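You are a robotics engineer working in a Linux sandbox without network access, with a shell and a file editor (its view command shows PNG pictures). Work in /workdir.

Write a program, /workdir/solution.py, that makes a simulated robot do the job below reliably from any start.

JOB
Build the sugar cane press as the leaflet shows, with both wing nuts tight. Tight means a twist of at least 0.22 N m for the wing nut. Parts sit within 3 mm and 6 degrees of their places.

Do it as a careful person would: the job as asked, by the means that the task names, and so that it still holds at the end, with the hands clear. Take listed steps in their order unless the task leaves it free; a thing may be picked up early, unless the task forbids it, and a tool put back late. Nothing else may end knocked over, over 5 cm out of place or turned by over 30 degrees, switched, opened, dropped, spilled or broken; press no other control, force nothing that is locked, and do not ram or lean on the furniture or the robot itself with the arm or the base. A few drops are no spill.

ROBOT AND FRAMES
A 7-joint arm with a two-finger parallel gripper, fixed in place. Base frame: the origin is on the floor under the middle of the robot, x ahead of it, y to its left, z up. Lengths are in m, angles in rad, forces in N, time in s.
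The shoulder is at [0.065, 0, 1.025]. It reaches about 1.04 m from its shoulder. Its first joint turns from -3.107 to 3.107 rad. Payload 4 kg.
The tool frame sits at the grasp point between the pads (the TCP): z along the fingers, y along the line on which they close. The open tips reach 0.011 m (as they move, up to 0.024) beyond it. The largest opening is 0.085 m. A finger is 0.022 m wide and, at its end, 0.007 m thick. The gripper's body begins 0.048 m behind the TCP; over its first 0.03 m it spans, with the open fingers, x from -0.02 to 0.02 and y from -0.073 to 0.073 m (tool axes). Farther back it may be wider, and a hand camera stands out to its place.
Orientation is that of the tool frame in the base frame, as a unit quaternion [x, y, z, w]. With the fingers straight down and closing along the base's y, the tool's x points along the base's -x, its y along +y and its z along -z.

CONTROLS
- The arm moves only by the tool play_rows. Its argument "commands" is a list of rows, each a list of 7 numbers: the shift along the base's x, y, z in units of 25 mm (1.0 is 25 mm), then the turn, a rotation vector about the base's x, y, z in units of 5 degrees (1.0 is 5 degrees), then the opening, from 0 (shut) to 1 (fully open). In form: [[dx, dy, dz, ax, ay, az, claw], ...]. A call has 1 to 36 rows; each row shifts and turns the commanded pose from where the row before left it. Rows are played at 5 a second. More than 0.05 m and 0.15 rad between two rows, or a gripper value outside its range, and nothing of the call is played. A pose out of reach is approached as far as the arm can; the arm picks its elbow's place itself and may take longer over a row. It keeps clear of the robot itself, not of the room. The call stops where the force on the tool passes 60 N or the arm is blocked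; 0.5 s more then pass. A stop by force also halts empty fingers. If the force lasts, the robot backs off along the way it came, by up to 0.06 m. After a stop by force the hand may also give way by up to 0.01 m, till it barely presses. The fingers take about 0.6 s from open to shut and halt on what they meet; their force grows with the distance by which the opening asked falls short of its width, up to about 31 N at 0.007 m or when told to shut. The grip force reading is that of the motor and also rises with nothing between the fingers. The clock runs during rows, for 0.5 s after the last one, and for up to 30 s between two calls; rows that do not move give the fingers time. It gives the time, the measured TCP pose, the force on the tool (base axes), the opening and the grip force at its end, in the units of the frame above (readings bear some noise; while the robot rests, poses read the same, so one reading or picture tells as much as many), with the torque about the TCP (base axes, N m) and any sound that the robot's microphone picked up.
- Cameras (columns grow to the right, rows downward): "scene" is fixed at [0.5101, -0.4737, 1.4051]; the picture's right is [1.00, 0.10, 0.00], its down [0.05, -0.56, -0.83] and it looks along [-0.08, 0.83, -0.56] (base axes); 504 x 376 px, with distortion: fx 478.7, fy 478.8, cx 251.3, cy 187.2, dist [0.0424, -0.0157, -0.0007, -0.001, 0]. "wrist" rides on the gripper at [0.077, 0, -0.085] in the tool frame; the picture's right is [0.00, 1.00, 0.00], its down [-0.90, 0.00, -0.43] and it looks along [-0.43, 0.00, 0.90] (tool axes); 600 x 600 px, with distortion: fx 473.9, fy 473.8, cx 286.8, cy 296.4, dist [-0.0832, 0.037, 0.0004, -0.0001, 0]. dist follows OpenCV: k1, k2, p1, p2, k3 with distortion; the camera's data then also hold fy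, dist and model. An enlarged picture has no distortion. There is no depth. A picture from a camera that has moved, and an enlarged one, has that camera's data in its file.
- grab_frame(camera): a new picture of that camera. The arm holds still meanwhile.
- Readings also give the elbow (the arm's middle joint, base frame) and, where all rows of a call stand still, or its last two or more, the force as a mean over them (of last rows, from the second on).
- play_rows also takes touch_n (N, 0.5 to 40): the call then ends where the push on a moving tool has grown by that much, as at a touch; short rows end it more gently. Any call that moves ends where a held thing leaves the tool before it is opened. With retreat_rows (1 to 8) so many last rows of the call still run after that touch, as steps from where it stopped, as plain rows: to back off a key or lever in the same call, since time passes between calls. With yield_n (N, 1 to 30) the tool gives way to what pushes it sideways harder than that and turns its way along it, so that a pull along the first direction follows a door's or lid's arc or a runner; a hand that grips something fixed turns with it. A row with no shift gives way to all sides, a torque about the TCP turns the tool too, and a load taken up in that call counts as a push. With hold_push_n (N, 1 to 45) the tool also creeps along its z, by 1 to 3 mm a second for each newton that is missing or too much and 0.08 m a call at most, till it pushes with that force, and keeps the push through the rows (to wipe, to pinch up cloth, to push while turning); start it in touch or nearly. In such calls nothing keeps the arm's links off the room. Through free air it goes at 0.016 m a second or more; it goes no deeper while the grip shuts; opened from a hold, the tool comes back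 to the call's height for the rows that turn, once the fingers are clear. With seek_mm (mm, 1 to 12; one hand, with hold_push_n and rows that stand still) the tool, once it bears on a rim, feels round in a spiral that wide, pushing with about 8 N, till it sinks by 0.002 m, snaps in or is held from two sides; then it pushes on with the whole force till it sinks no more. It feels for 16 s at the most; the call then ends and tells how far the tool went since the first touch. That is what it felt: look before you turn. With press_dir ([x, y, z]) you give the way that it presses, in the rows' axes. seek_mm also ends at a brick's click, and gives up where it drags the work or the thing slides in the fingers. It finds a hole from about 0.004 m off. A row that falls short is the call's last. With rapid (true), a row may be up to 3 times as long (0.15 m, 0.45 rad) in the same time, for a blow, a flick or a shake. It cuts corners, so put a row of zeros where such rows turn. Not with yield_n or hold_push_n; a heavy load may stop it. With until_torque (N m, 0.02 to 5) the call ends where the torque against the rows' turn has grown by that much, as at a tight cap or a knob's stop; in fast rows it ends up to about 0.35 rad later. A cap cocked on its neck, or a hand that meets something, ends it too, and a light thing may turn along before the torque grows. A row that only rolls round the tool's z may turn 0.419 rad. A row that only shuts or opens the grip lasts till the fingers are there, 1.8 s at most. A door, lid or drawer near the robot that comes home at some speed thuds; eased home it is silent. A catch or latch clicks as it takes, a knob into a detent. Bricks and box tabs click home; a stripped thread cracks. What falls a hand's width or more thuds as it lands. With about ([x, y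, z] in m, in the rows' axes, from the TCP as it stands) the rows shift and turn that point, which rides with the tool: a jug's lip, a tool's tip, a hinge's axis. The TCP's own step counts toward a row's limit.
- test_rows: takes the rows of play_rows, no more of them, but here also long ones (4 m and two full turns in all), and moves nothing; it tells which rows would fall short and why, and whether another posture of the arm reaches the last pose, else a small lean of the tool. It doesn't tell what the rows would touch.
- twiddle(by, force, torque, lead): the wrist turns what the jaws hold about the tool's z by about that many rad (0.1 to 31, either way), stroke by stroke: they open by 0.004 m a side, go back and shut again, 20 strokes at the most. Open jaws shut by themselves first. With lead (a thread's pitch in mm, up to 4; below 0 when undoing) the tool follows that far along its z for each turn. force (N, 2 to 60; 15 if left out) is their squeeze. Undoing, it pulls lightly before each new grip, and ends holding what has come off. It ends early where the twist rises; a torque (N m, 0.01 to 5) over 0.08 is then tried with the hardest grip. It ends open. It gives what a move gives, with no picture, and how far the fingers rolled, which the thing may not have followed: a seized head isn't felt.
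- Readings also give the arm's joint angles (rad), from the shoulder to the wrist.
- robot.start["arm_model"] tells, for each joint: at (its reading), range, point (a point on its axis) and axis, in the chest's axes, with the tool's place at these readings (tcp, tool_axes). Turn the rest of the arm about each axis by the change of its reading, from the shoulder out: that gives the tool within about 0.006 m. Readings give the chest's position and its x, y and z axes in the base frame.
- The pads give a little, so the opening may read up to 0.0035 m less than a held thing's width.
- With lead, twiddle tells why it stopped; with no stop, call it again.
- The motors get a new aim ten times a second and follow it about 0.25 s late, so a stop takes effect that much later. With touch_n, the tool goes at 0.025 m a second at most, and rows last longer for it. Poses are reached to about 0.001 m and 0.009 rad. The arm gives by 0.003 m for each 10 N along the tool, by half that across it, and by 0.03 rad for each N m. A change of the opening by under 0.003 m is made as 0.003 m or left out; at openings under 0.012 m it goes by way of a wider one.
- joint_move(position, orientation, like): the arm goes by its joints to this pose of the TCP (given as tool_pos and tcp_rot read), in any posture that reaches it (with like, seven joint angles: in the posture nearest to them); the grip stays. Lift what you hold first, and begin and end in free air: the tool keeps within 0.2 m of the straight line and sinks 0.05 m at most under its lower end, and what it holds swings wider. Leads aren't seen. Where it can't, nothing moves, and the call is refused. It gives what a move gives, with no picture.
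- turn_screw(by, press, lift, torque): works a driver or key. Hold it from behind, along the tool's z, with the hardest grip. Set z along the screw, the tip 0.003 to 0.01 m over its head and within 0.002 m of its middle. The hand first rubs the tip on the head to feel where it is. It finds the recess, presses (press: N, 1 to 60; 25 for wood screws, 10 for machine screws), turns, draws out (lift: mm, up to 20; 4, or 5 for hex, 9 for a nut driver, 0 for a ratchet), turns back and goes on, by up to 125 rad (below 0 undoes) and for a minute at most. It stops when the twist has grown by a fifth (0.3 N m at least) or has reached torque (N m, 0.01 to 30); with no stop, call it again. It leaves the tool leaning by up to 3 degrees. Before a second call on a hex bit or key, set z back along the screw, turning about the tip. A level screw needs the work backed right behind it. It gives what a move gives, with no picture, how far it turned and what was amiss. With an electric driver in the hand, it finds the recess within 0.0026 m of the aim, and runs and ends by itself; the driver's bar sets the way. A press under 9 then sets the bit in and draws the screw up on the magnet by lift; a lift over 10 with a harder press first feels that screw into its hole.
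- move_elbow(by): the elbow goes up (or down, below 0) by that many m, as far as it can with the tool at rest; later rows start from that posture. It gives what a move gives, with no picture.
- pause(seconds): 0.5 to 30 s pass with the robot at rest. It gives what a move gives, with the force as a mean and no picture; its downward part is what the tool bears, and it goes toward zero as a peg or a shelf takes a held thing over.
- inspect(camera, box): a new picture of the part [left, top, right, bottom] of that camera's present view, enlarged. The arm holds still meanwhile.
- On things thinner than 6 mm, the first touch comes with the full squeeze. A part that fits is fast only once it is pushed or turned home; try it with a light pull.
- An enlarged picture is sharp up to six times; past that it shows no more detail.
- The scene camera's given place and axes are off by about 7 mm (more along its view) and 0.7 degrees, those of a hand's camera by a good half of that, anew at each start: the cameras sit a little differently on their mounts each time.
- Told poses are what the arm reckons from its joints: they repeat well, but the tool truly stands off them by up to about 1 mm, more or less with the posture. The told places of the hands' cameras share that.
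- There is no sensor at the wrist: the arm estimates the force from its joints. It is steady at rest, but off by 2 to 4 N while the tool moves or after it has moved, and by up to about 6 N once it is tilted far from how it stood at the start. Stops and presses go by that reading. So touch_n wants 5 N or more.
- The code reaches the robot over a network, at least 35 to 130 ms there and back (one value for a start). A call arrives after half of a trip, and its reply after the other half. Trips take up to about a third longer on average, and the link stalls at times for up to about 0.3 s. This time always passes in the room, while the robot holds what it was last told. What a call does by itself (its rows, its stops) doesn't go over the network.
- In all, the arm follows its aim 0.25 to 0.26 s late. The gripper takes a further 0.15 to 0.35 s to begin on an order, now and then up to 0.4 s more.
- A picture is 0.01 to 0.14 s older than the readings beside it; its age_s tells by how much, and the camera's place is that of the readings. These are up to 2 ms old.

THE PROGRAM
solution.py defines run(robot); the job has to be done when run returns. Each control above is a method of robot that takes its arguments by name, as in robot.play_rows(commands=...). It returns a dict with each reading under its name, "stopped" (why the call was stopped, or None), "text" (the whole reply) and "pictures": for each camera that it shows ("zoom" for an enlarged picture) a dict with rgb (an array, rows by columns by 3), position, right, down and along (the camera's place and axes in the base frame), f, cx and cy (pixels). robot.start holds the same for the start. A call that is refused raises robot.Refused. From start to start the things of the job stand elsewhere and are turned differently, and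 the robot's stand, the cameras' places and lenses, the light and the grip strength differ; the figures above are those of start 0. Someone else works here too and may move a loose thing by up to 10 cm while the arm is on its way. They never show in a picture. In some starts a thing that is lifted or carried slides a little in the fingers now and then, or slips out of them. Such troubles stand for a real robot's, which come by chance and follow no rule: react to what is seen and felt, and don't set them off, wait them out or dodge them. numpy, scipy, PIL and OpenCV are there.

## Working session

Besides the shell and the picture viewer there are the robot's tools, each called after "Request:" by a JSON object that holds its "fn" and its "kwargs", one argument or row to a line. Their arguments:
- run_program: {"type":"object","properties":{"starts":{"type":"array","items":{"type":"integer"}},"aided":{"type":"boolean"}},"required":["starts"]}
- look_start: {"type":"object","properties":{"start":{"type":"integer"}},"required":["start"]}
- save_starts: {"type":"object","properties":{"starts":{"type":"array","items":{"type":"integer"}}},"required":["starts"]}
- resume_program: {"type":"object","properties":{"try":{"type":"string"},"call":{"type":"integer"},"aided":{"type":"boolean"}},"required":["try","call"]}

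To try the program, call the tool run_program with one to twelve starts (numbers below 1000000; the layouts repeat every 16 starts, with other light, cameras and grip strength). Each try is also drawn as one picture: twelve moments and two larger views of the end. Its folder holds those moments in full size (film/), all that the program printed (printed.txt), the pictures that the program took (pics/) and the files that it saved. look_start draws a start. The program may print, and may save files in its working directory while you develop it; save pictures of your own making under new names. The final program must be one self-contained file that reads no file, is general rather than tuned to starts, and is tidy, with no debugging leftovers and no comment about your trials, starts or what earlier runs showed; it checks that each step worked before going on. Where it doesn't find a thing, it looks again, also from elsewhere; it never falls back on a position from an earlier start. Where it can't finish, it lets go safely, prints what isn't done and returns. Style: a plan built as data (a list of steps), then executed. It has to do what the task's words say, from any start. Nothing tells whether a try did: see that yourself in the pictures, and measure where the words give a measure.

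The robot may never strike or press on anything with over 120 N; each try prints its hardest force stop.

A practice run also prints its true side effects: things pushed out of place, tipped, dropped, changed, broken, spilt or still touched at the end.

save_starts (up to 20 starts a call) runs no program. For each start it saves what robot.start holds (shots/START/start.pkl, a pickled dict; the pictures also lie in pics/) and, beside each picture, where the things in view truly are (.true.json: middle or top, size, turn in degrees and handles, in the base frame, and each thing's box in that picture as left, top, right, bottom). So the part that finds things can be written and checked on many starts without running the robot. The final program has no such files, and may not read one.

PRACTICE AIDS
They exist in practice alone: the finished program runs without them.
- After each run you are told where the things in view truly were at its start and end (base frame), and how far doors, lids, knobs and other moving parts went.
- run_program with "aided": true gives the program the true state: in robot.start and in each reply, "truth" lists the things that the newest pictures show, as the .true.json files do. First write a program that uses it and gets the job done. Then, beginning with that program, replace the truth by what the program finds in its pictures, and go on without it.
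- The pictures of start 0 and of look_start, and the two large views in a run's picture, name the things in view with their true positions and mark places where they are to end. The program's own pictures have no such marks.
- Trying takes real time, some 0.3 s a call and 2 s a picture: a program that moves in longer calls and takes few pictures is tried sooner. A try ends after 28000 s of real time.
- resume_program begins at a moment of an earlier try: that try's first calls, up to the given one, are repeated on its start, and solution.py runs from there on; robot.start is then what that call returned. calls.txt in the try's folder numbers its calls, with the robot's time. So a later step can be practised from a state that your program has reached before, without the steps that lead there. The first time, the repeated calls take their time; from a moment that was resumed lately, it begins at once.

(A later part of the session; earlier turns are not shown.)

```bash
cd /workdir && cat src/30_vision.py src/40_arm.py
```

```text
# ---------------------------------------------------------------- fitting shapes to pictures
GREY, GREENISH, GREEN, WOOD, RED, BRASS = range(6)
BOARD_CHROMA = (-0.33, -0.19)


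def chroma(rgb):
    """Red and blue relative to green, and brightness, all as logarithms."""
    image = np.log(cv2.GaussianBlur(rgb.astype(np.float32), (0, 0), 1.0) + 6)
    return image[..., 0] - image[..., 1], image[..., 2] - image[..., 1], image.mean(-1)


class Camera:
    """How a camera truly sits, relative to its told place, and its colour cast."""

    def __init__(self):
        self.error, self.cast = pose(), np.zeros(2)

    def balance(self, view):
        red, blue, _ = chroma(view.rgb)
        green = np.maximum(red, blue) < -0.07
        if green.mean() > 0.05:
            self.cast = np.array([np.median(red[green]), np.median(blue[green])]) - BOARD_CHROMA


class View:
    """One picture without distortion, and the hand as it stood in it."""

    def __init__(self, picture, camera, hand=None):
        self.rgb, self.camera, self.hand = picture["rgb"], camera, hand
        self.f, self.centre = picture["f"], np.array([picture["cx"], picture["cy"]])
        axes = Rotation.from_matrix(np.c_[picture["right"], picture["down"], picture["along"]])
        self.told = pose(picture["position"], axes.as_matrix())
        self.levels = {}

    @property
    def T(self):
        return self.told @ self.camera.error

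    @property
    def eye(self):
        return self.T[:3, 3]

    @cached_property
    def colours(self):
        red, blue = np.array(chroma(self.rgb)[:2]) - self.camera.cast[:, None, None]
        tests = [(blue < -0.55) & (-blue > 2.3 * red + 0.1) & (red > -0.2), (red > 0.2) & (blue > -0.45 * red),
                 (red > 0.08) & (blue < -0.12), (red < -0.25) & (blue < -0.07), np.maximum(red, blue) < -0.07]
        return np.select(tests, [BRASS, RED, WOOD, GREEN, GREENISH], GREY).astype(np.uint8)

    def covered(self, pixels, things, z):
        """Which of these pixels show one of the things, none of which lies under height z."""
        points, hit = self.on_plane(pixels, z), np.zeros(len(pixels), bool)
        for thing in things:
            hit[~hit] = thing.hides(points[~hit], self.eye)
        return hit

    def project(self, points):
        p = apply(inv(self.T), points)
        return self.f * p[..., :2] / np.maximum(p[..., 2:], 1e-3) + self.centre

    def on_plane(self, pixels, z):
        T = self.T
        flat = (np.asarray(pixels, float) - self.centre) / self.f
        ray = flat @ T[:3, :2].T + T[:3, 2]
        return T[:3, 3] + ray * (z - T[2, 3]) / np.minimum(ray[..., 2:], -1e-3)

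    def shows(self, pixels, margin=3):
        return ((pixels > margin) & (pixels < np.array(self.rgb.shape[1::-1]) - 1 - margin)).all(-1)

    def pixel_size(self, point):
        return max(apply(inv(self.T), point)[2], 0.02) / self.f

    def slopes(self, shrink):
        """The picture's colour slopes along x and y at about that coarseness, and the coarseness used."""
        shrink = 2 ** (max(0, round(2 * np.log2(shrink))) / 2)
        if shrink not in self.levels:
            image = np.log(self.rgb.astype(np.float32) + 25)
            image = cv2.GaussianBlur(image, (0, 0), max(1.0, 0.8 * shrink))
            image = cv2.warpAffine(image, np.eye(2, 3) / shrink, [int(n / shrink) for n in image.shape[1::-1]])
            self.levels[shrink] = [cv2.Sobel(image, -1, *d, scale=1 / 8) for d in ((1, 0), (0, 1))]
        return *self.levels[shrink], shrink

    def edges_of(self, thing, others=()):
        """Points and directions, in the thing's frame, of those of its edges that this picture shows."""
        eye = self.eye
        own_eye = apply(inv(thing.T), eye)
        p, t = thing.shape.lines(own_eye)
        keep = self.shows(self.project(apply(thing.T, p))) & (np.abs((t * unit(p - own_eye)).sum(1)) < 0.94)
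        for other in [thing, self.hand, *others]:
            if other is not None and keep.any():
                keep[keep] = ~other.hides(apply(thing.T, p[keep]), eye)
        return p[keep], t[keep]

    def normals(self, points, tangents):
        pixels = self.project(points)
        along = unit(self.project(points + 0.1 * MM * tangents) - pixels)
        return pixels, np.c_[-along[:, 1], along[:, 0]]


def edge_strength(gx, gy, nx, ny):
    """From 0 to 1: how clear an edge across the direction (nx, ny) is."""
    across, along = norm(gx * nx + gy * ny, axis=-1), norm(gy * nx - gx * ny, axis=-1)
    clear = np.maximum(across - 1.3 * along - 0.004, 0)
    return clear / (clear + 0.025), across


class Trace:
    """The edges that a picture has near the edges of a thing."""
    STEPS = np.arange(-9, 9.1, 0.5)

    def __init__(self, view, thing, reach, others):
        self.view, self.thing = view, thing
        self.points, tangents = view.edges_of(thing, others)
        gx, gy, self.shrink = view.slopes(reach / 7 / view.pixel_size(thing.middle))
        self.pixels, self.normal = view.normals(apply(thing.T, self.points), tangents @ thing.T[:3, :3].T)
        if len(self.points):
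            line = (self.pixels[:, None] / self.shrink + self.STEPS[:, None] * self.normal[:, None]).astype(np.float32)
            gx, gy = (cv2.remap(g, line, None, cv2.INTER_LINEAR) for g in (gx, gy))
            strength, s = edge_strength(gx, gy, self.normal[:, :1, None], self.normal[:, 1:, None])
            before, here, after = s[:, :-2], s[:, 1:-1], s[:, 2:]
            self.strength = strength[:, 1:-1] * ((here >= before) & (here > after))
            self.offset = self.STEPS[1:-1] + 0.25 * (after - before) / np.maximum(2 * here - before - after, 1e-9)

    def match(self, spread):
        """For each point: the distance to its best edge, that edge's weight, and the distance's slope."""
        T = self.view.T
        p = apply(inv(T) @ self.thing.T, self.points)
        flat = p[:, :2] / p[:, 2:]
        moved = ((self.view.f * flat + self.view.centre - self.pixels) * self.normal).sum(1) / self.shrink
        gaps = self.offset - moved[:, None]
        weights = self.strength * np.exp(-0.5 * np.minimum((gaps / spread) ** 2, 50))
        rows, best = np.arange(len(p)), weights.argmax(1)
        slope = np.c_[self.normal, -(self.normal * flat).sum(1)] * self.view.f / self.shrink / p[:, 2:]
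        return gaps[rows, best], weights[rows, best], slope @ T[:3, :3].T


FREE = (0.02, 0.02, 0.02, 0.5, 0.5, 0.5)
LEVEL = (0.02, 0.02, 0.02, 1e-5, 1e-5, 0.5)
SINGLE_VIEW = (0.02, 0.02, 1e-5, 0.5, 0.5, 0.5)
RESTING = (0.02, 0.02, 1e-6, 1e-5, 1e-5, 0.5)


def fit(thing, views, reaches, others=(), sure=FREE):
    """Moves the thing till its edges lie on those of the pictures, and scores the match from 0 to 1.

    reaches: how far off it may be in each round, in mm; sure: how far its shift and turn may stray.
    """
    start = Thing(thing.kind, thing.T, thing.shape)
    stiffness = np.array(sure, float) ** -2
    for reach in reaches:
        traces = [t for t in (Trace(v, thing, reach * MM, others) for v in views) if len(t.points)]
        for spread in (5, 3.5, 2.5, 1.8, 1.3, 1.0):
            H, g = np.diag(stiffness), stiffness * np.r_[start.middle - thing.middle, rotvec(start.T @ inv(thing.T))]
            for trace in traces:
                gap, weight, push = trace.match(spread)
                J = np.c_[push, np.cross(apply(thing.T, trace.points) - thing.middle, push)]
                H += (J.T * weight) @ J / spread ** 2
                g += J.T @ (weight * gap) / spread ** 2
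            H += 1e-3 * np.trace(H[:3, :3] - np.diag(stiffness[:3])) * np.diag(np.repeat([1, thing.shape.radius ** 2], 3))
            if thing.shape.folds == 0:
                H[3:, 3:] += 1e12 * np.outer(thing.T[:3, 2], thing.T[:3, 2])
            step = np.linalg.solve(H, g)
            thing.T = shifted(turned(thing.T, rot(step[3:]), thing.middle), step[:3])
    thing.score = np.concatenate([np.zeros(10)] + [t.match(1.2)[1] for t in traces]).mean()
    return thing


def calibrate(camera, thing, views):
    """Finds the camera's true seat from pictures of one level thing, and puts the thing where they agree."""
    marks = apply(pose(thing.shape.middle), thing.shape.radius / 2 * np.r_[EYE[:2], -EYE[:2]])
    seen = [(v.told, inv(v.T) @ fit(Thing(thing.kind, thing.T), [v], (14, 7, 3, 1.5)).T) for v in views]
    level = pose(thing.T[:3, 3], rz(yaw_of(thing.T)))

    def poses(x):
        return pose(x[:3], rot(x[3:6])), level @ pose(x[6:9], rz(x[9]))

    def misfit(x):
        error, T = poses(x)
        gaps = [(apply(told @ error @ own, marks) - apply(T, marks)).ravel() / (1 * MM) for told, own in seen]
        return np.concatenate(gaps + [x[:3] / (5 * MM), x[3:6] / (0.3 * DEG)])

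    camera.error, thing.T = poses(least_squares(misfit, np.zeros(10), loss="soft_l1", x_scale=0.01).x)


# ---------------------------------------------------------------- the arm
UPPER_ARM, FOREARM, WRIST = 0.4208, 0.3143, 0.3095
NEAREST, FARTHEST = 0.26, 0.722
OPEN = 0.085


class Trouble(Exception):
    """A step did not work out."""


class Arm:
    """Moves the tool, takes pictures and keeps the latest readings."""

    def __init__(self, robot):
        self.robot, self.state, self.asked_gap = robot, robot.start, OPEN
        points = np.array(robot.start["arm_model"]["point"]) + robot.start["chest position"]
        self.shoulder = np.r_[points[0, :2], points[1, 2]]
        self.lens = robot.start["pictures"]["wrist"]
        self.camera = Camera()
        self.mount = inv(self.T) @ View(self.lens, self.camera).told

    @property
    def T(self):
        return pose(self.state["tool_pos"], Rotation.from_quat(self.state["tcp_rot"]).as_matrix())

    @property
    def gap(self):
        return self.state["finger_gap"]

    @property
    def q(self):
        return np.array(self.state["joint angles"])

    def wrist(self, T):
        return T[:3, 3] - WRIST * T[:3, 2] - self.shoulder

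    def joints(self, T):
        """The joint angles for this pose with the elbow up."""
        w = self.wrist(T)
        q1 = np.arctan2(w[1], w[0])
        q4 = np.arccos(np.clip((w @ w - UPPER_ARM ** 2 - FOREARM ** 2) / (2 * UPPER_ARM * FOREARM), -1, 1))
        q2 = np.arctan2(norm(w[:2]), w[2]) - np.arctan2(FOREARM * np.sin(q4), UPPER_ARM + FOREARM * np.cos(q4))
        M = (rz(q1) @ ry(q2 + q4)).T @ T[:3, :3]
        q5, q6, q7 = -np.arctan2(M[1, 2], M[0, 2]), tilt_of(M), wrap(np.pi - np.arctan2(M[2, 1], -M[2, 0]))
        return np.array([q1, q2, 0, q4, q5, q6, q7])

    def reaches(self, T):
        q = self.joints(T)
        return NEAREST <= norm(self.wrist(T)) <= FARTHEST and 0.24 < q[5] < 1.95 and abs(q[4]) < 1.9 and abs(q[6]) < 2.9

    def within_reach(self, T):
        """The pose, drawn toward the robot or away from it as far as need be."""
        w = self.wrist(T)
        low, high = np.sqrt(np.maximum(np.array([NEAREST + MM, FARTHEST - MM]) ** 2 - w[2] ** 2, 0.04))
        return shifted(T, np.r_[unit(w[:2]) * np.clip(norm(w[:2]), low, high) - w[:2], 0])

    def call(self, control, **arguments):
        self.state = getattr(self.robot, control)(**arguments)
        return self.state["stopped"]

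    def rows(self, poses, step, turn):
        rows, last = [], self.T
        for T in poses:
            shift, spin = T[:3, 3] - last[:3, 3], rotvec(T @ inv(last))
            n = int(np.ceil(max(norm(shift) / step, norm(spin) / turn, 1e-6)))
            rows += [[*(shift / n / 0.025), *(spin / n / (5 * DEG)), self.asked_gap / OPEN]] * n
            last = T
        return np.array(rows).tolist()

    def follow(self, *poses, step=0.04, turn=0.14, **options):
        """Goes through the poses in straight lines; tells why it was stopped, if it was."""
        rows = self.rows(poses, step, turn)
        for i in range(0, len(rows), 36):
            if self.call("play_rows", commands=rows[i:i + 36], **options):
                break
        return self.state["stopped"]

    def jump(self, T):
        """Goes by the joints, which also brings the elbow back up; tells whether it could."""
        try:
            return not self.call("joint_move", position=T[:3, 3].tolist(), like=self.joints(T).tolist(),
                                 orientation=Rotation.from_matrix(T[:3, :3]).as_quat().tolist())
        except self.robot.Refused:
            return False

    def grip(self, gap):
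        self.asked_gap = float(np.clip(gap, 0, OPEN))
        self.call("play_rows", commands=[[0, 0, 0, 0, 0, 0, self.asked_gap / OPEN]])

    def look(self, point=None, radius=0.0):
        """A picture from the hand camera: the whole view, or enlarged round a point."""
        lens, size = self.lens, np.array(self.lens["rgb"].shape[1::-1])
        half, middle = size.min() / 2, size / 2
        if point is not None:
            p = apply(inv(self.T @ self.mount @ self.camera.error), point)
            flat = p[:2] / max(p[2], 0.02)
            r2 = min(flat @ flat, 1.0)
            half = np.clip(lens["f"] * radius / max(p[2], 0.02), size.min() / 12, half)
            middle = lens["f"] * flat * (1 + lens["dist"][0] * r2 + lens["dist"][1] * r2 * r2) + [lens["cx"], lens["cy"]]
            middle = np.clip(middle, half, size - half)
        reply = self.robot.inspect(camera="wrist", box=[*(middle - half).tolist(), *(middle + half).tolist()])
        return View(reply["pictures"]["zoom"], self.camera, Thing("hand", self.T, hand_shape(round(self.gap / MM))))
```

```bash
cd /workdir && cat src/50_bench.py src/60_scout.py
```

```text
# ---------------------------------------------------------------- the bench, and ways across it
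BOARD_THICKNESS = 0.012
SLACK = {"board": 1 * MM, "holders": 2 * MM, "leaflet": 8 * MM, "base": 0.5 * MM}


class Bench:
    """What stands where on the table."""

    def __init__(self, board):
        self.board = board
        self.fixed = [board, Thing("holders", board.T)]
        self.loose, self.built, self.front = [], [], 0.25

    @property
    def top(self):
        return self.board.T[2, 3]

    @property
    def things(self):
        return self.fixed + self.built + self.loose

    def around(self, thing):
        """The things that could hide some of this one."""
        return [t for t in self.things if t is not thing and t is not self.board
                and norm(t.middle - thing.middle) < t.shape.radius + thing.shape.radius + 0.1]

    def room(self, points, need=0.0, skip=(), enough=0.03):
        """How far the points keep from everything, beyond what they need."""
        need = np.broadcast_to(need, len(points))
        least = min(enough, (points[:, 2] - need).min() - (self.top - BOARD_THICKNESS) - SLACK["board"])
        for thing in self.things:
            if thing not in skip:
                slack = SLACK.get(thing.kind, 2.5 * MM if thing in self.loose else 0.5 * MM)
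                own = apply(inv(thing.T), points)
                outside = np.maximum(thing.shape.low - own, own - thing.shape.high).max(1)
                near = outside - need - slack < least
                if near.any():
                    least = min(least, (thing.shape.distance(own[near]) - need[near]).min() - slack)
        return least

    def hand_room(self, T, gap, skip=(), enough=0.03):
        points, need = hand_points(round(gap / MM))
        return self.room(apply(T, points), need, skip, enough)


def lean_and_heading(T):
    lean = swing(-UP, T[:3, 2])
    return rotvec(lean), yaw_of(lean.T @ T[:3, :3] @ DOWN)


def tool_pose(at, heading, lean=(0, 0, 0)):
    return pose(at, rot(lean) @ rz(heading) @ DOWN)


def crossing(arm, start, goal):
    """Poses from the start to the goal, turning whichever way keeps the last joint inside its range."""
    (lean0, heading0), (lean1, heading1) = lean_and_heading(start), lean_and_heading(goal)
    shift, ways = goal[:3, 3] - start[:3, 3], []
    for turn in wrap(heading1 - heading0) + np.array([0, -2, 2]) * np.pi:
        n = int(max(norm(shift) / 0.036, np.hypot(turn, norm(lean1 - lean0)) / 0.125)) + 1
        way = [arm.within_reach(tool_pose(start[:3, 3] + s * shift, heading0 + s * turn, lean0 + s * (lean1 - lean0)))
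               for s in np.linspace(0, 1, n + 1)]
        end = arm.q[6] + wrap(np.diff([arm.joints(T)[6] for T in [arm.T, *way]])).sum()
        ways.append((abs(end), way))
    return min(ways, key=lambda w: w[0])[1]


def column(arm, T, height):
    """Poses from this one straight up to that height, as far as the reach allows."""
    n = int(np.ceil((height - T[2, 3]) / 0.036))
    return [arm.within_reach(shifted(T, UP * (height - T[2, 3]) * i / n)) for i in range(1, n + 1)]


def route(arm, bench, goal, load=np.zeros((0, 3))):
    """The lowest way up, across and down to the goal that keeps the hand and its load clear."""
    start, best = arm.T, (-np.inf, None)
    points, need = hand_points(round(max(arm.gap, arm.asked_gap) / MM))
    points, need = np.r_[points[::2], load], np.r_[need[::2], np.zeros(len(load))]
    for height in max(start[2, 3], goal[2, 3]) + np.arange(0, 0.33, 0.03):
        up, down = column(arm, start, height), column(arm, goal, height)[::-1]
        way = up + crossing(arm, ([start] + up)[-1], (down + [goal])[0])[1:-1] + down
        spare = 0.0
        for T in way:
            aside = min(norm((T - end)[:2, 3]) + 0.05 * norm(rotvec(T @ inv(end))) for end in (start, goal))
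            wanted = min(0.025, 0.5 * aside - 0.004)
            spare = min(spare, bench.room(apply(T, points), need, enough=wanted) - wanted)
        if spare > best[0]:
            best = spare, way + [goal]
        if spare >= 0:
            break
    return best[1]


# ---------------------------------------------------------------- grips
# For each kind: the height of the grip on its axis, the width there, how far the tips pass that height (mm),
# and the hand's headings on it (degrees; none for a round place).
GRIPS = {
    "bush": [(15.6, 30, 3, None)],
    "roller": [(119, 9.6, 9, (0, 90, 180, 270)), (52, 41, 10, None)],
    "plate": [(6, 68, 4, (0, 180))],
    "nut": [(15.5, 38, 7, (90, 270))],
    "gear": [(6, 48.1, 3.5, np.arange(16) * 22.5 + 11.25)],
    "bar": [(25, 16, 4, (0, 180))],
}
PLAY = 5 * MM


class Grip:
    """A way to hold a part: the tool's pose in the part's frame, and the width between the pads."""

    def __init__(self, height, width, depth, heading, pitch, aside=0.0):
        R = rz(heading) @ ry(pitch) @ DOWN
        self.width, self.pitch = width, pitch
        self.T = pose(UP * height + R @ [aside, 0, depth - fingertip(width)], R)


def way_out(T):
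    """The direction nearest to straight up in which the open fingers slide off a part."""
    return unit(UP - T[2, 1] * T[:3, 1])


def fits(arm, bench, T, width, part, play=PLAY):
    """Whether the hand can come to this pose, shut on the part there and leave again."""
    poses = [shifted(T, way_out(T) * d) for d in (0, 0.012, 0.03)]
    return (arm.reaches(T) and arm.reaches(poses[-1])
            and all(bench.hand_room(P, width + 2 * play, enough=0) >= 0 for P in poses)
            and bench.hand_room(T, width, skip=[part], enough=0) >= 0)


# ---------------------------------------------------------------- finding things
USUAL_TABLE_HEIGHT = 0.75


def sample(image, pixels):
    """The picture's values at these pixels, zero outside it."""
    flat = np.clip(pixels, -9, 9999).astype(np.float32).reshape(-1, pixels.shape[-2], 2)
    return cv2.remap(image.astype(np.float32), flat, None, cv2.INTER_LINEAR).reshape(pixels.shape[:-1])


def straightened(picture):
    K = np.array([[picture["f"], 0, picture["cx"]], [0, picture["f"], picture["cy"]], [0, 0, 1]])
    return View(dict(picture, rgb=cv2.undistort(picture["rgb"], K, np.array(picture["dist"]))), Camera())


def find_board(views, height=USUAL_TABLE_HEIGHT):
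    """The rectangle of the board's size, within reach, that holds the most green; None if it holds little."""
    cell, best = 0.0065, (0.0, None)
    size = np.round((SHAPES["board"].high - SHAPES["board"].low)[:2] / cell).astype(int)
    line = np.arange(-1.1, 1.1, cell)
    grid = np.stack([*np.meshgrid(line, line), np.full((len(line), len(line)), height)], -1)
    green = np.max([sample(np.isin(v.colours, (GREEN, GREENISH)), v.project(grid)) for v in views], 0)
    for yaw in np.arange(0, 180, 1.0) * DEG:
        share = cv2.blur(sample(green, ((grid @ rz(yaw).T)[..., :2] - line[0]) / cell), tuple(size.tolist()))
        at = np.unravel_index(share.argmax(), share.shape)
        if share[at] > best[0]:
            best = share[at], pose(rz(yaw) @ grid[at], rz(yaw + np.pi * (grid[at][1] < 0)))
    return fit(Thing("board", best[1]), views, (12, 8, 5), sure=RESTING) if best[0] > 0.4 else None


def find_leaflet(board, views):
    """The bright sheet that leans behind the board; None if there is none."""
    sheet = SHAPES["leaflet"].solids[0]
    rim = along_loop(sheet.loops[0], 0.035)[0]
    inward = 0.013 * unit(sheet.loops[0].mean(0) - rim)
    rings = [apply(sheet.frame, np.c_[rim + side * inward, np.zeros(len(rim))]) for side in (1, -1)]
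    places = np.stack(np.meshgrid(np.arange(-0.6, 0.6, 0.014), np.arange(0.15, 0.45, 0.012), -BOARD_THICKNESS), -1)
    places, bright, best = places.reshape(-1, 1, 3), [chroma(v.rgb)[2] for v in views], (0.12, None)
    for yaw in np.arange(-30, 31, 4) * DEG:
        marks = 0
        for view, image in zip(views, bright):
            inner, outer = (view.project(apply(board.T, places + ring @ rz(yaw).T)) for ring in rings)
            step = np.clip(sample(image, inner) - sample(image, outer), -0.2, 0.5)
            marks = marks + (step * view.shows(outer) * sample(view.colours == GREY, inner)).mean(1)
        if marks.max() > best[0]:
            best = marks.max(), board.T @ pose(places[marks.argmax(), 0], rz(yaw))
    return None if best[1] is None else fit(Thing("leaflet", best[1]), views, (16, 10), sure=RESTING)


def find_table_edge(board, views):
    """How far in front of the board's middle the table ends."""
    reach = np.arange(0.185, 0.45, 0.002)
    grid = apply(board.T, np.stack(np.meshgrid(np.linspace(-0.4, 0.4, 40), -reach, -BOARD_THICKNESS), -1)[:, :, 0])
    wood = np.sum([sample(v.colours == WOOD, v.project(grid)).sum(1) for v in views], 0)
    return reach[np.argmax(np.r_[wood[:-1] < 0.5 * wood[:5].max(), True])]


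# For each kind: its colours, the main one first, and how it may lie, as (tilts, count of yaws, spins) in degrees.
COLOURS = {"base": (RED, GREY), "plate": (RED,), "bar": (RED, WOOD), "bush": (BRASS,), "gear": (GREY,),
           "roller": (GREY, GREENISH), "nut": (GREY, GREENISH)}
STEADY_TILTS = {"bush": (0, 68, 90, 180), "roller": (0, 90), "gear": (0, 180), "nut": (0, 90, 125), "bar": (0, 90)}
STANCES = {
    "base": [((0,), 60, (0,))],
    "plate": [((0,), 60, (0,))],
    "bar": [((0, 90), 60, (0,))],
    "bush": [((0, 180), 1, (0,)), ((25, 45, 68, 90, 115, 150), 18, (0,))],
    "roller": [((0,), 1, (0, 30, 60)), ((15, 30, 45, 60, 75, 90, 105), 40, (0,))],
    "gear": [((0,), 1, (0, 6, 11, 17)), ((15, 28, 45, 65), 15, (0, 7.5, 15))],
    "nut": [((0, 180), 1, range(0, 180, 12)), ((25, 50, 72, 90, 110, 130), 24, (0, 22, -22, 55, -55, 90))],
}


@lru_cache(None)
def stances(kind):
    """The rotations in which such a thing is looked for, and the height of its middle in each."""
    shape = SHAPES[kind]
    turns = np.array([rz(2 * np.pi * k / yaws) @ rx(tilt * DEG) @ rz(spin * DEG) for tilts, yaws, spins in STANCES[kind]
                      for tilt in tilts for k in range(yaws) for spin in spins])
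    return turns, ((shape.middle - shape.points) @ turns[:, 2].T).max(0)


@lru_cache(None)
def sketch(kind, side):
    """Some edges that such a thing shows to that side, measured from its middle."""
    shape = SHAPES[kind]
    eye = shape.middle + 0.4 * unit(np.array(side, float))
    p, t = shape.lines(eye)
    shown = np.flatnonzero(~shape.hides(p, eye) & (np.abs((t * unit(p - eye)).sum(1)) < 0.9))
    shown = shown[np.linspace(0, len(shown) - 1, 110).astype(int)]
    return p[shown] - shape.middle, t[shown]


def guesses(view, kind, pixel, ground, count):
    """The poses near that pixel in which the picture's edges look most like such a thing."""
    shape, window, bins = SHAPES[kind], 13, 8
    gx, gy, shrink = view.slopes(shape.radius / 20 / view.pixel_size(view.on_plane(pixel, ground + 0.02)))
    angles = np.arange(bins) * np.pi / bins
    maps = np.array([edge_strength(gx, gy, np.cos(a), np.sin(a))[0] for a in angles])
    tinted = cv2.warpAffine(np.isin(view.colours, COLOURS[kind]).astype(np.float32), np.eye(2, 3) / shrink, gx.shape[1::-1])
    maps = (maps - 0.5 * maps.mean(0) + 0.3) * cv2.dilate(cv2.blur(tinted, (2, 2)), np.ones((3, 3)))
    pad, side = 4 * window, 2 * window + 1
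    tiles = np.lib.stride_tricks.sliding_window_view(np.pad(maps, [(0, 0), (pad, pad), (pad, pad)]), (side, side), (1, 2))
    found = []
    for R, height in zip(*stances(kind)):
        middle = view.on_plane(pixel, ground + height)
        p, t = sketch(kind, tuple(np.round(5 * unit(view.eye - middle) @ R).astype(int)))
        at, normal = view.normals(middle + p @ R.T, t @ R.T)
        x, y = np.clip(np.round(at / shrink).astype(int) + pad - window, 0, np.array(tiles.shape[2:0:-1]) - 1).T
        marks = tiles[np.round(np.arctan2(normal[:, 1], normal[:, 0]) * bins / np.pi).astype(int) % bins, y, x].mean(0)
        shift = (np.array(np.unravel_index(marks.argmax(), marks.shape))[::-1] - window) * shrink
        found.append((marks.max(), pose(view.on_plane(pixel + shift, ground + height) - R @ shape.middle, R)))
    found.sort(key=lambda guess: -guess[0])
    chosen = []
    for _, T in found[:12 * count]:
        if len(chosen) < count and all(norm(rotvec(T @ inv(other))) > 20 * DEG for other in chosen):
            chosen.append(T)
    return chosen


def filling(view, thing, others):
    """How well its colour fills the thing's outline and stays out of a band round it, and the share of it in sight."""
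    at = view.project(apply(thing.T, thing.shape.points))
    cell = thing.shape.radius / 24 / view.pixel_size(thing.middle)
    grid = np.stack(np.meshgrid(*[np.arange(a - 4 * cell, b + 4 * cell, cell)[:150] for a, b in zip(at.min(0), at.max(0))]), -1)
    pixels, low = grid.reshape(-1, 2), thing.middle[2] - thing.shape.radius
    own = view.covered(pixels, [thing], low).reshape(grid.shape[:2]).astype(np.uint8)
    band = cv2.dilate(own, np.ones((7, 7))) > cv2.dilate(own, np.ones((3, 3)))
    own, band, shown = own.ravel() > 0, band.ravel(), view.shows(pixels)
    blockers = [t for t in [view.hand, *others] if t is not None]
    alike = [t for t in others if COLOURS[thing.kind][0] in COLOURS.get(t.kind, ())]
    seen = own & shown & ~view.covered(pixels, blockers, thing.middle[2])
    band &= shown & ~view.covered(pixels, blockers[:1] + alike, low)
    if not seen.any():
        return 0.0, 0.0
    colour = view.colours[tuple(np.clip(pixels.astype(int)[:, ::-1], 0, np.array(view.colours.shape) - 1).T)]
    spilt = (colour[band] == COLOURS[thing.kind][0]).sum() / max(band.sum(), 1)
    return np.isin(colour[seen], COLOURS[thing.kind]).mean() - 0.6 * spilt, seen.sum() / own.sum()


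def search(views, kind, pixel, ground, others, also=()):
    """The best pose for such a thing near that pixel of the first view; its merit is 0.3 or more if it is real."""
    r = SHAPES[kind].radius / MM
    sure = FREE if len(views) > 1 else LEVEL if r > 80 else SINGLE_VIEW
    found = [fit(Thing(kind, T), views, (r / 5, r / 10), others, sure)
             for T in [*also, *guesses(views[0], kind, pixel, ground, 7)]]
    found = sorted(found, key=lambda thing: -thing.score)[:3]
    for thing in found:
        fit(thing, views, (min(r / 10, 4), min(r / 16, 2)), others, sure)
        fill, shown = filling(views[0], thing, others)
        steady = min(abs(tilt_of(thing.T) / DEG - tilt) for tilt in STEADY_TILTS.get(kind, (0,))) < 7
        edge_on = kind == "gear" and abs(unit(views[0].eye - thing.middle) @ thing.T[:3, 2]) < 0.4
        thing.merit = thing.score * fill * min(1, shown / 0.6) * (0 if edge_on else 1 if steady else 0.8)
    return max(found, key=lambda thing: thing.merit)


def aimed(arm, point, direction, distance, heading):
    """The tool's pose from which the hand camera sees the point along about that direction."""
    level, eye = rz(heading) @ DOWN, point - distance * direction
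    for _ in range(5):
        R = swing(level @ arm.mount[:3, 2], unit(point - eye)) @ level
        T = arm.within_reach(pose(eye - R @ arm.mount[:3, 3], R))
        eye = (T @ arm.mount)[:3, 3]
    return T


def vantage(arm, bench, point, direction, distance):
    """The handiest pose for looking at the point along that direction, or None."""
    direction, options = unit(np.array(direction, float)), []
    for heading in np.arange(0, 360, 20) * DEG:
        T = aimed(arm, point, direction, distance, heading)
        if arm.reaches(T):
            q, astray = arm.joints(T), norm((T @ arm.mount)[:3, 3] - point + distance * direction)
            options.append((20 * astray + 0.25 * abs(q[6] - arm.q[6]) + 0.1 * q[6] ** 2 + (q[5] - 1.1) ** 2
                            + tilt_of(T @ pose(R=DOWN)) ** 2, T))
    options.sort(key=lambda option: option[0])
    return next((T for _, T in options if bench.hand_room(T, OPEN) > 0.02), None)


REAL = 0.22


class Scout:
    """Keeps the bench up to date from the hand camera's pictures."""

    def __init__(self, arm, bench):
        self.arm, self.bench = arm, bench

    def ground_at(self, view, pixel):
        """The height of whatever fixed or built thing lies behind this pixel."""
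        ray = view.on_plane(pixel, self.bench.top + np.arange(40, -1, -1)[:, None] * 0.004)
        hit = np.min([t.distance(ray) for t in [self.bench.board] + self.bench.built], 0) < 2 * MM
        return ray[hit.argmax(), 2] if hit.any() else self.bench.top - BOARD_THICKNESS

    def settle(self, thing, view):
        """Slides a thing that was seen from one place along the line of sight, till it rests on the board or table."""
        points = apply(thing.T, thing.shape.points)
        on_board = self.bench.board.distance(points * [1, 1, 0] + UP * self.bench.board.middle[2]) < -0.5 * MM
        above = (points[:, 2] - self.bench.top + BOARD_THICKNESS * ~on_board).min()
        if abs(above) < BOARD_THICKNESS + 2 * MM and thing.shape.radius < 0.08:
            ray = thing.middle - view.eye
            thing.T = shifted(thing.T, -ray * above / ray[2])

    def unexplained(self, view, colour):
        """Where on the table the picture, at half its size, has that colour and no known thing to account for it."""
        colours, bench = view.colours[::2, ::2], self.bench
        pixels = 2 * np.stack(np.meshgrid(*map(np.arange, colours.shape[::-1])), -1)
        table = bench.top - BOARD_THICKNESS
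        x, y, _ = np.moveaxis(apply(inv(bench.board.T), view.on_plane(pixels, table)), -1, 0)
        mask = (colours == colour) & (np.abs(x) < 0.75) & (y < 0.5) & (y > (4 if colour == GREY else -40) * MM - bench.front)
        if colour == GREY:
            top = cv2.morphologyEx(np.isin(colours, (GREEN, WOOD)).astype(np.uint8), cv2.MORPH_OPEN, np.ones((5, 5)))
            if top.any():
                cv2.fillConvexPoly(top, cv2.convexHull(cv2.findNonZero(top)), 1)
            mask &= cv2.erode(top, np.ones((3, 3))) > 0
        left = mask.astype(np.uint8)
        for things, margin in (([t for t in bench.things if colour in COLOURS.get(t.kind, ())], 3),
                               ([view.hand] + [t for t in bench.fixed if t.kind == "leaflet"], 11)):
            known = np.zeros(mask.shape, np.uint8)
            known[mask] = view.covered(pixels[mask], things, table - MM)
            left[cv2.dilate(known, np.ones((margin, margin))) > 0] = 0
        return left

    def identify(self, view, pixel, kinds):
        """The thing of one of these kinds that lies at this pixel, or None."""
        ground, found = self.ground_at(view, pixel), []
        for kind in kinds:
            radius = SHAPES[kind].radius
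            at = view.on_plane(pixel, ground + min(radius / 2, 0.03))
            close = view if radius > 0.08 else self.arm.look(at, 1.7 * radius)
            others = [t for t in self.bench.things if t is not self.bench.board and norm(t.middle - at) < t.shape.radius + 0.1]
            thing = search([close], kind, close.project(at), ground, others)
            self.settle(thing, close)
            twins = [t for t in others if t.kind in COLOURS and t.distance(apply(thing.T, thing.shape.points)).min() < -4 * MM]
            if thing.merit > REAL and not twins:
                found.append(thing)
                if thing.merit > 2 * REAL:
                    break
        return max(found, key=lambda thing: thing.merit, default=None)

    def kinds_for(self, colour, area):
        """What a patch of that colour and area (mm^2) could be, the likeliest first."""
        if colour == RED:
            known = {t.kind for t in self.bench.things}
            kinds = ("base", "plate") if area > 12000 else ("plate", "bar", "base") if area > 5000 else ("bar", "plate")
            return [kind for kind in kinds if kind not in known and area > 1200]
        if colour == BRASS:
            return ["bush"] if area > 120 else []
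        return ["gear", "roller"] if area > 1100 else ["nut", "gear", "roller"] if area > 500 else ["nut"] * int(area > 60)

    def scan(self):
        """Forgets loose things that are no longer where they were, and adds those that are new in sight."""
        view, bench = self.arm.look(), self.bench
        for thing in list(bench.loose):
            if view.shows(view.project(thing.middle)):
                fill, shown = filling(view, thing, bench.around(thing))
                if shown > 0.5 and fill < 0.6:
                    bench.loose.remove(thing)
        for colour in (RED, BRASS, GREY):
            tried, mask = np.zeros(view.colours[::2, ::2].shape, np.uint8), self.unexplained(view, colour)
            for _ in range(25):
                blobs = cv2.morphologyEx(mask * (1 - tried), cv2.MORPH_OPEN, np.ones((2, 2)))
                blobs = cv2.morphologyEx(blobs, cv2.MORPH_CLOSE, np.ones((3, 3)))
                count, labels, stats, middles = cv2.connectedComponentsWithStats(blobs)
                if count == 1:
                    break
                k = 1 + stats[1:, 4].argmax()
                cell = 2 * view.pixel_size(view.on_plane(2 * middles[k], bench.top)) / MM
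                spots = np.argwhere(labels == k)[:, ::-1]
                span = {RED: 150, BRASS: 18, GREY: 35}[colour] / cell
                for _ in range(6):
                    centre = spots[norm(spots - middles[k], axis=1).argmin()]
                    middles[k] = spots[norm(spots - centre, axis=1) < span].mean(0)
                kinds = self.kinds_for(colour, stats[k, 4] * cell ** 2)
                thing = self.identify(view, 2 * middles[k], kinds)
                if thing:
                    (bench.built if thing.kind == "base" else bench.loose).append(thing)
                    mask = self.unexplained(view, colour)
                else:
                    tried[tuple(spots[norm(spots - middles[k], axis=1) < 1.3 * span].T[::-1])] = 1
        return view
```

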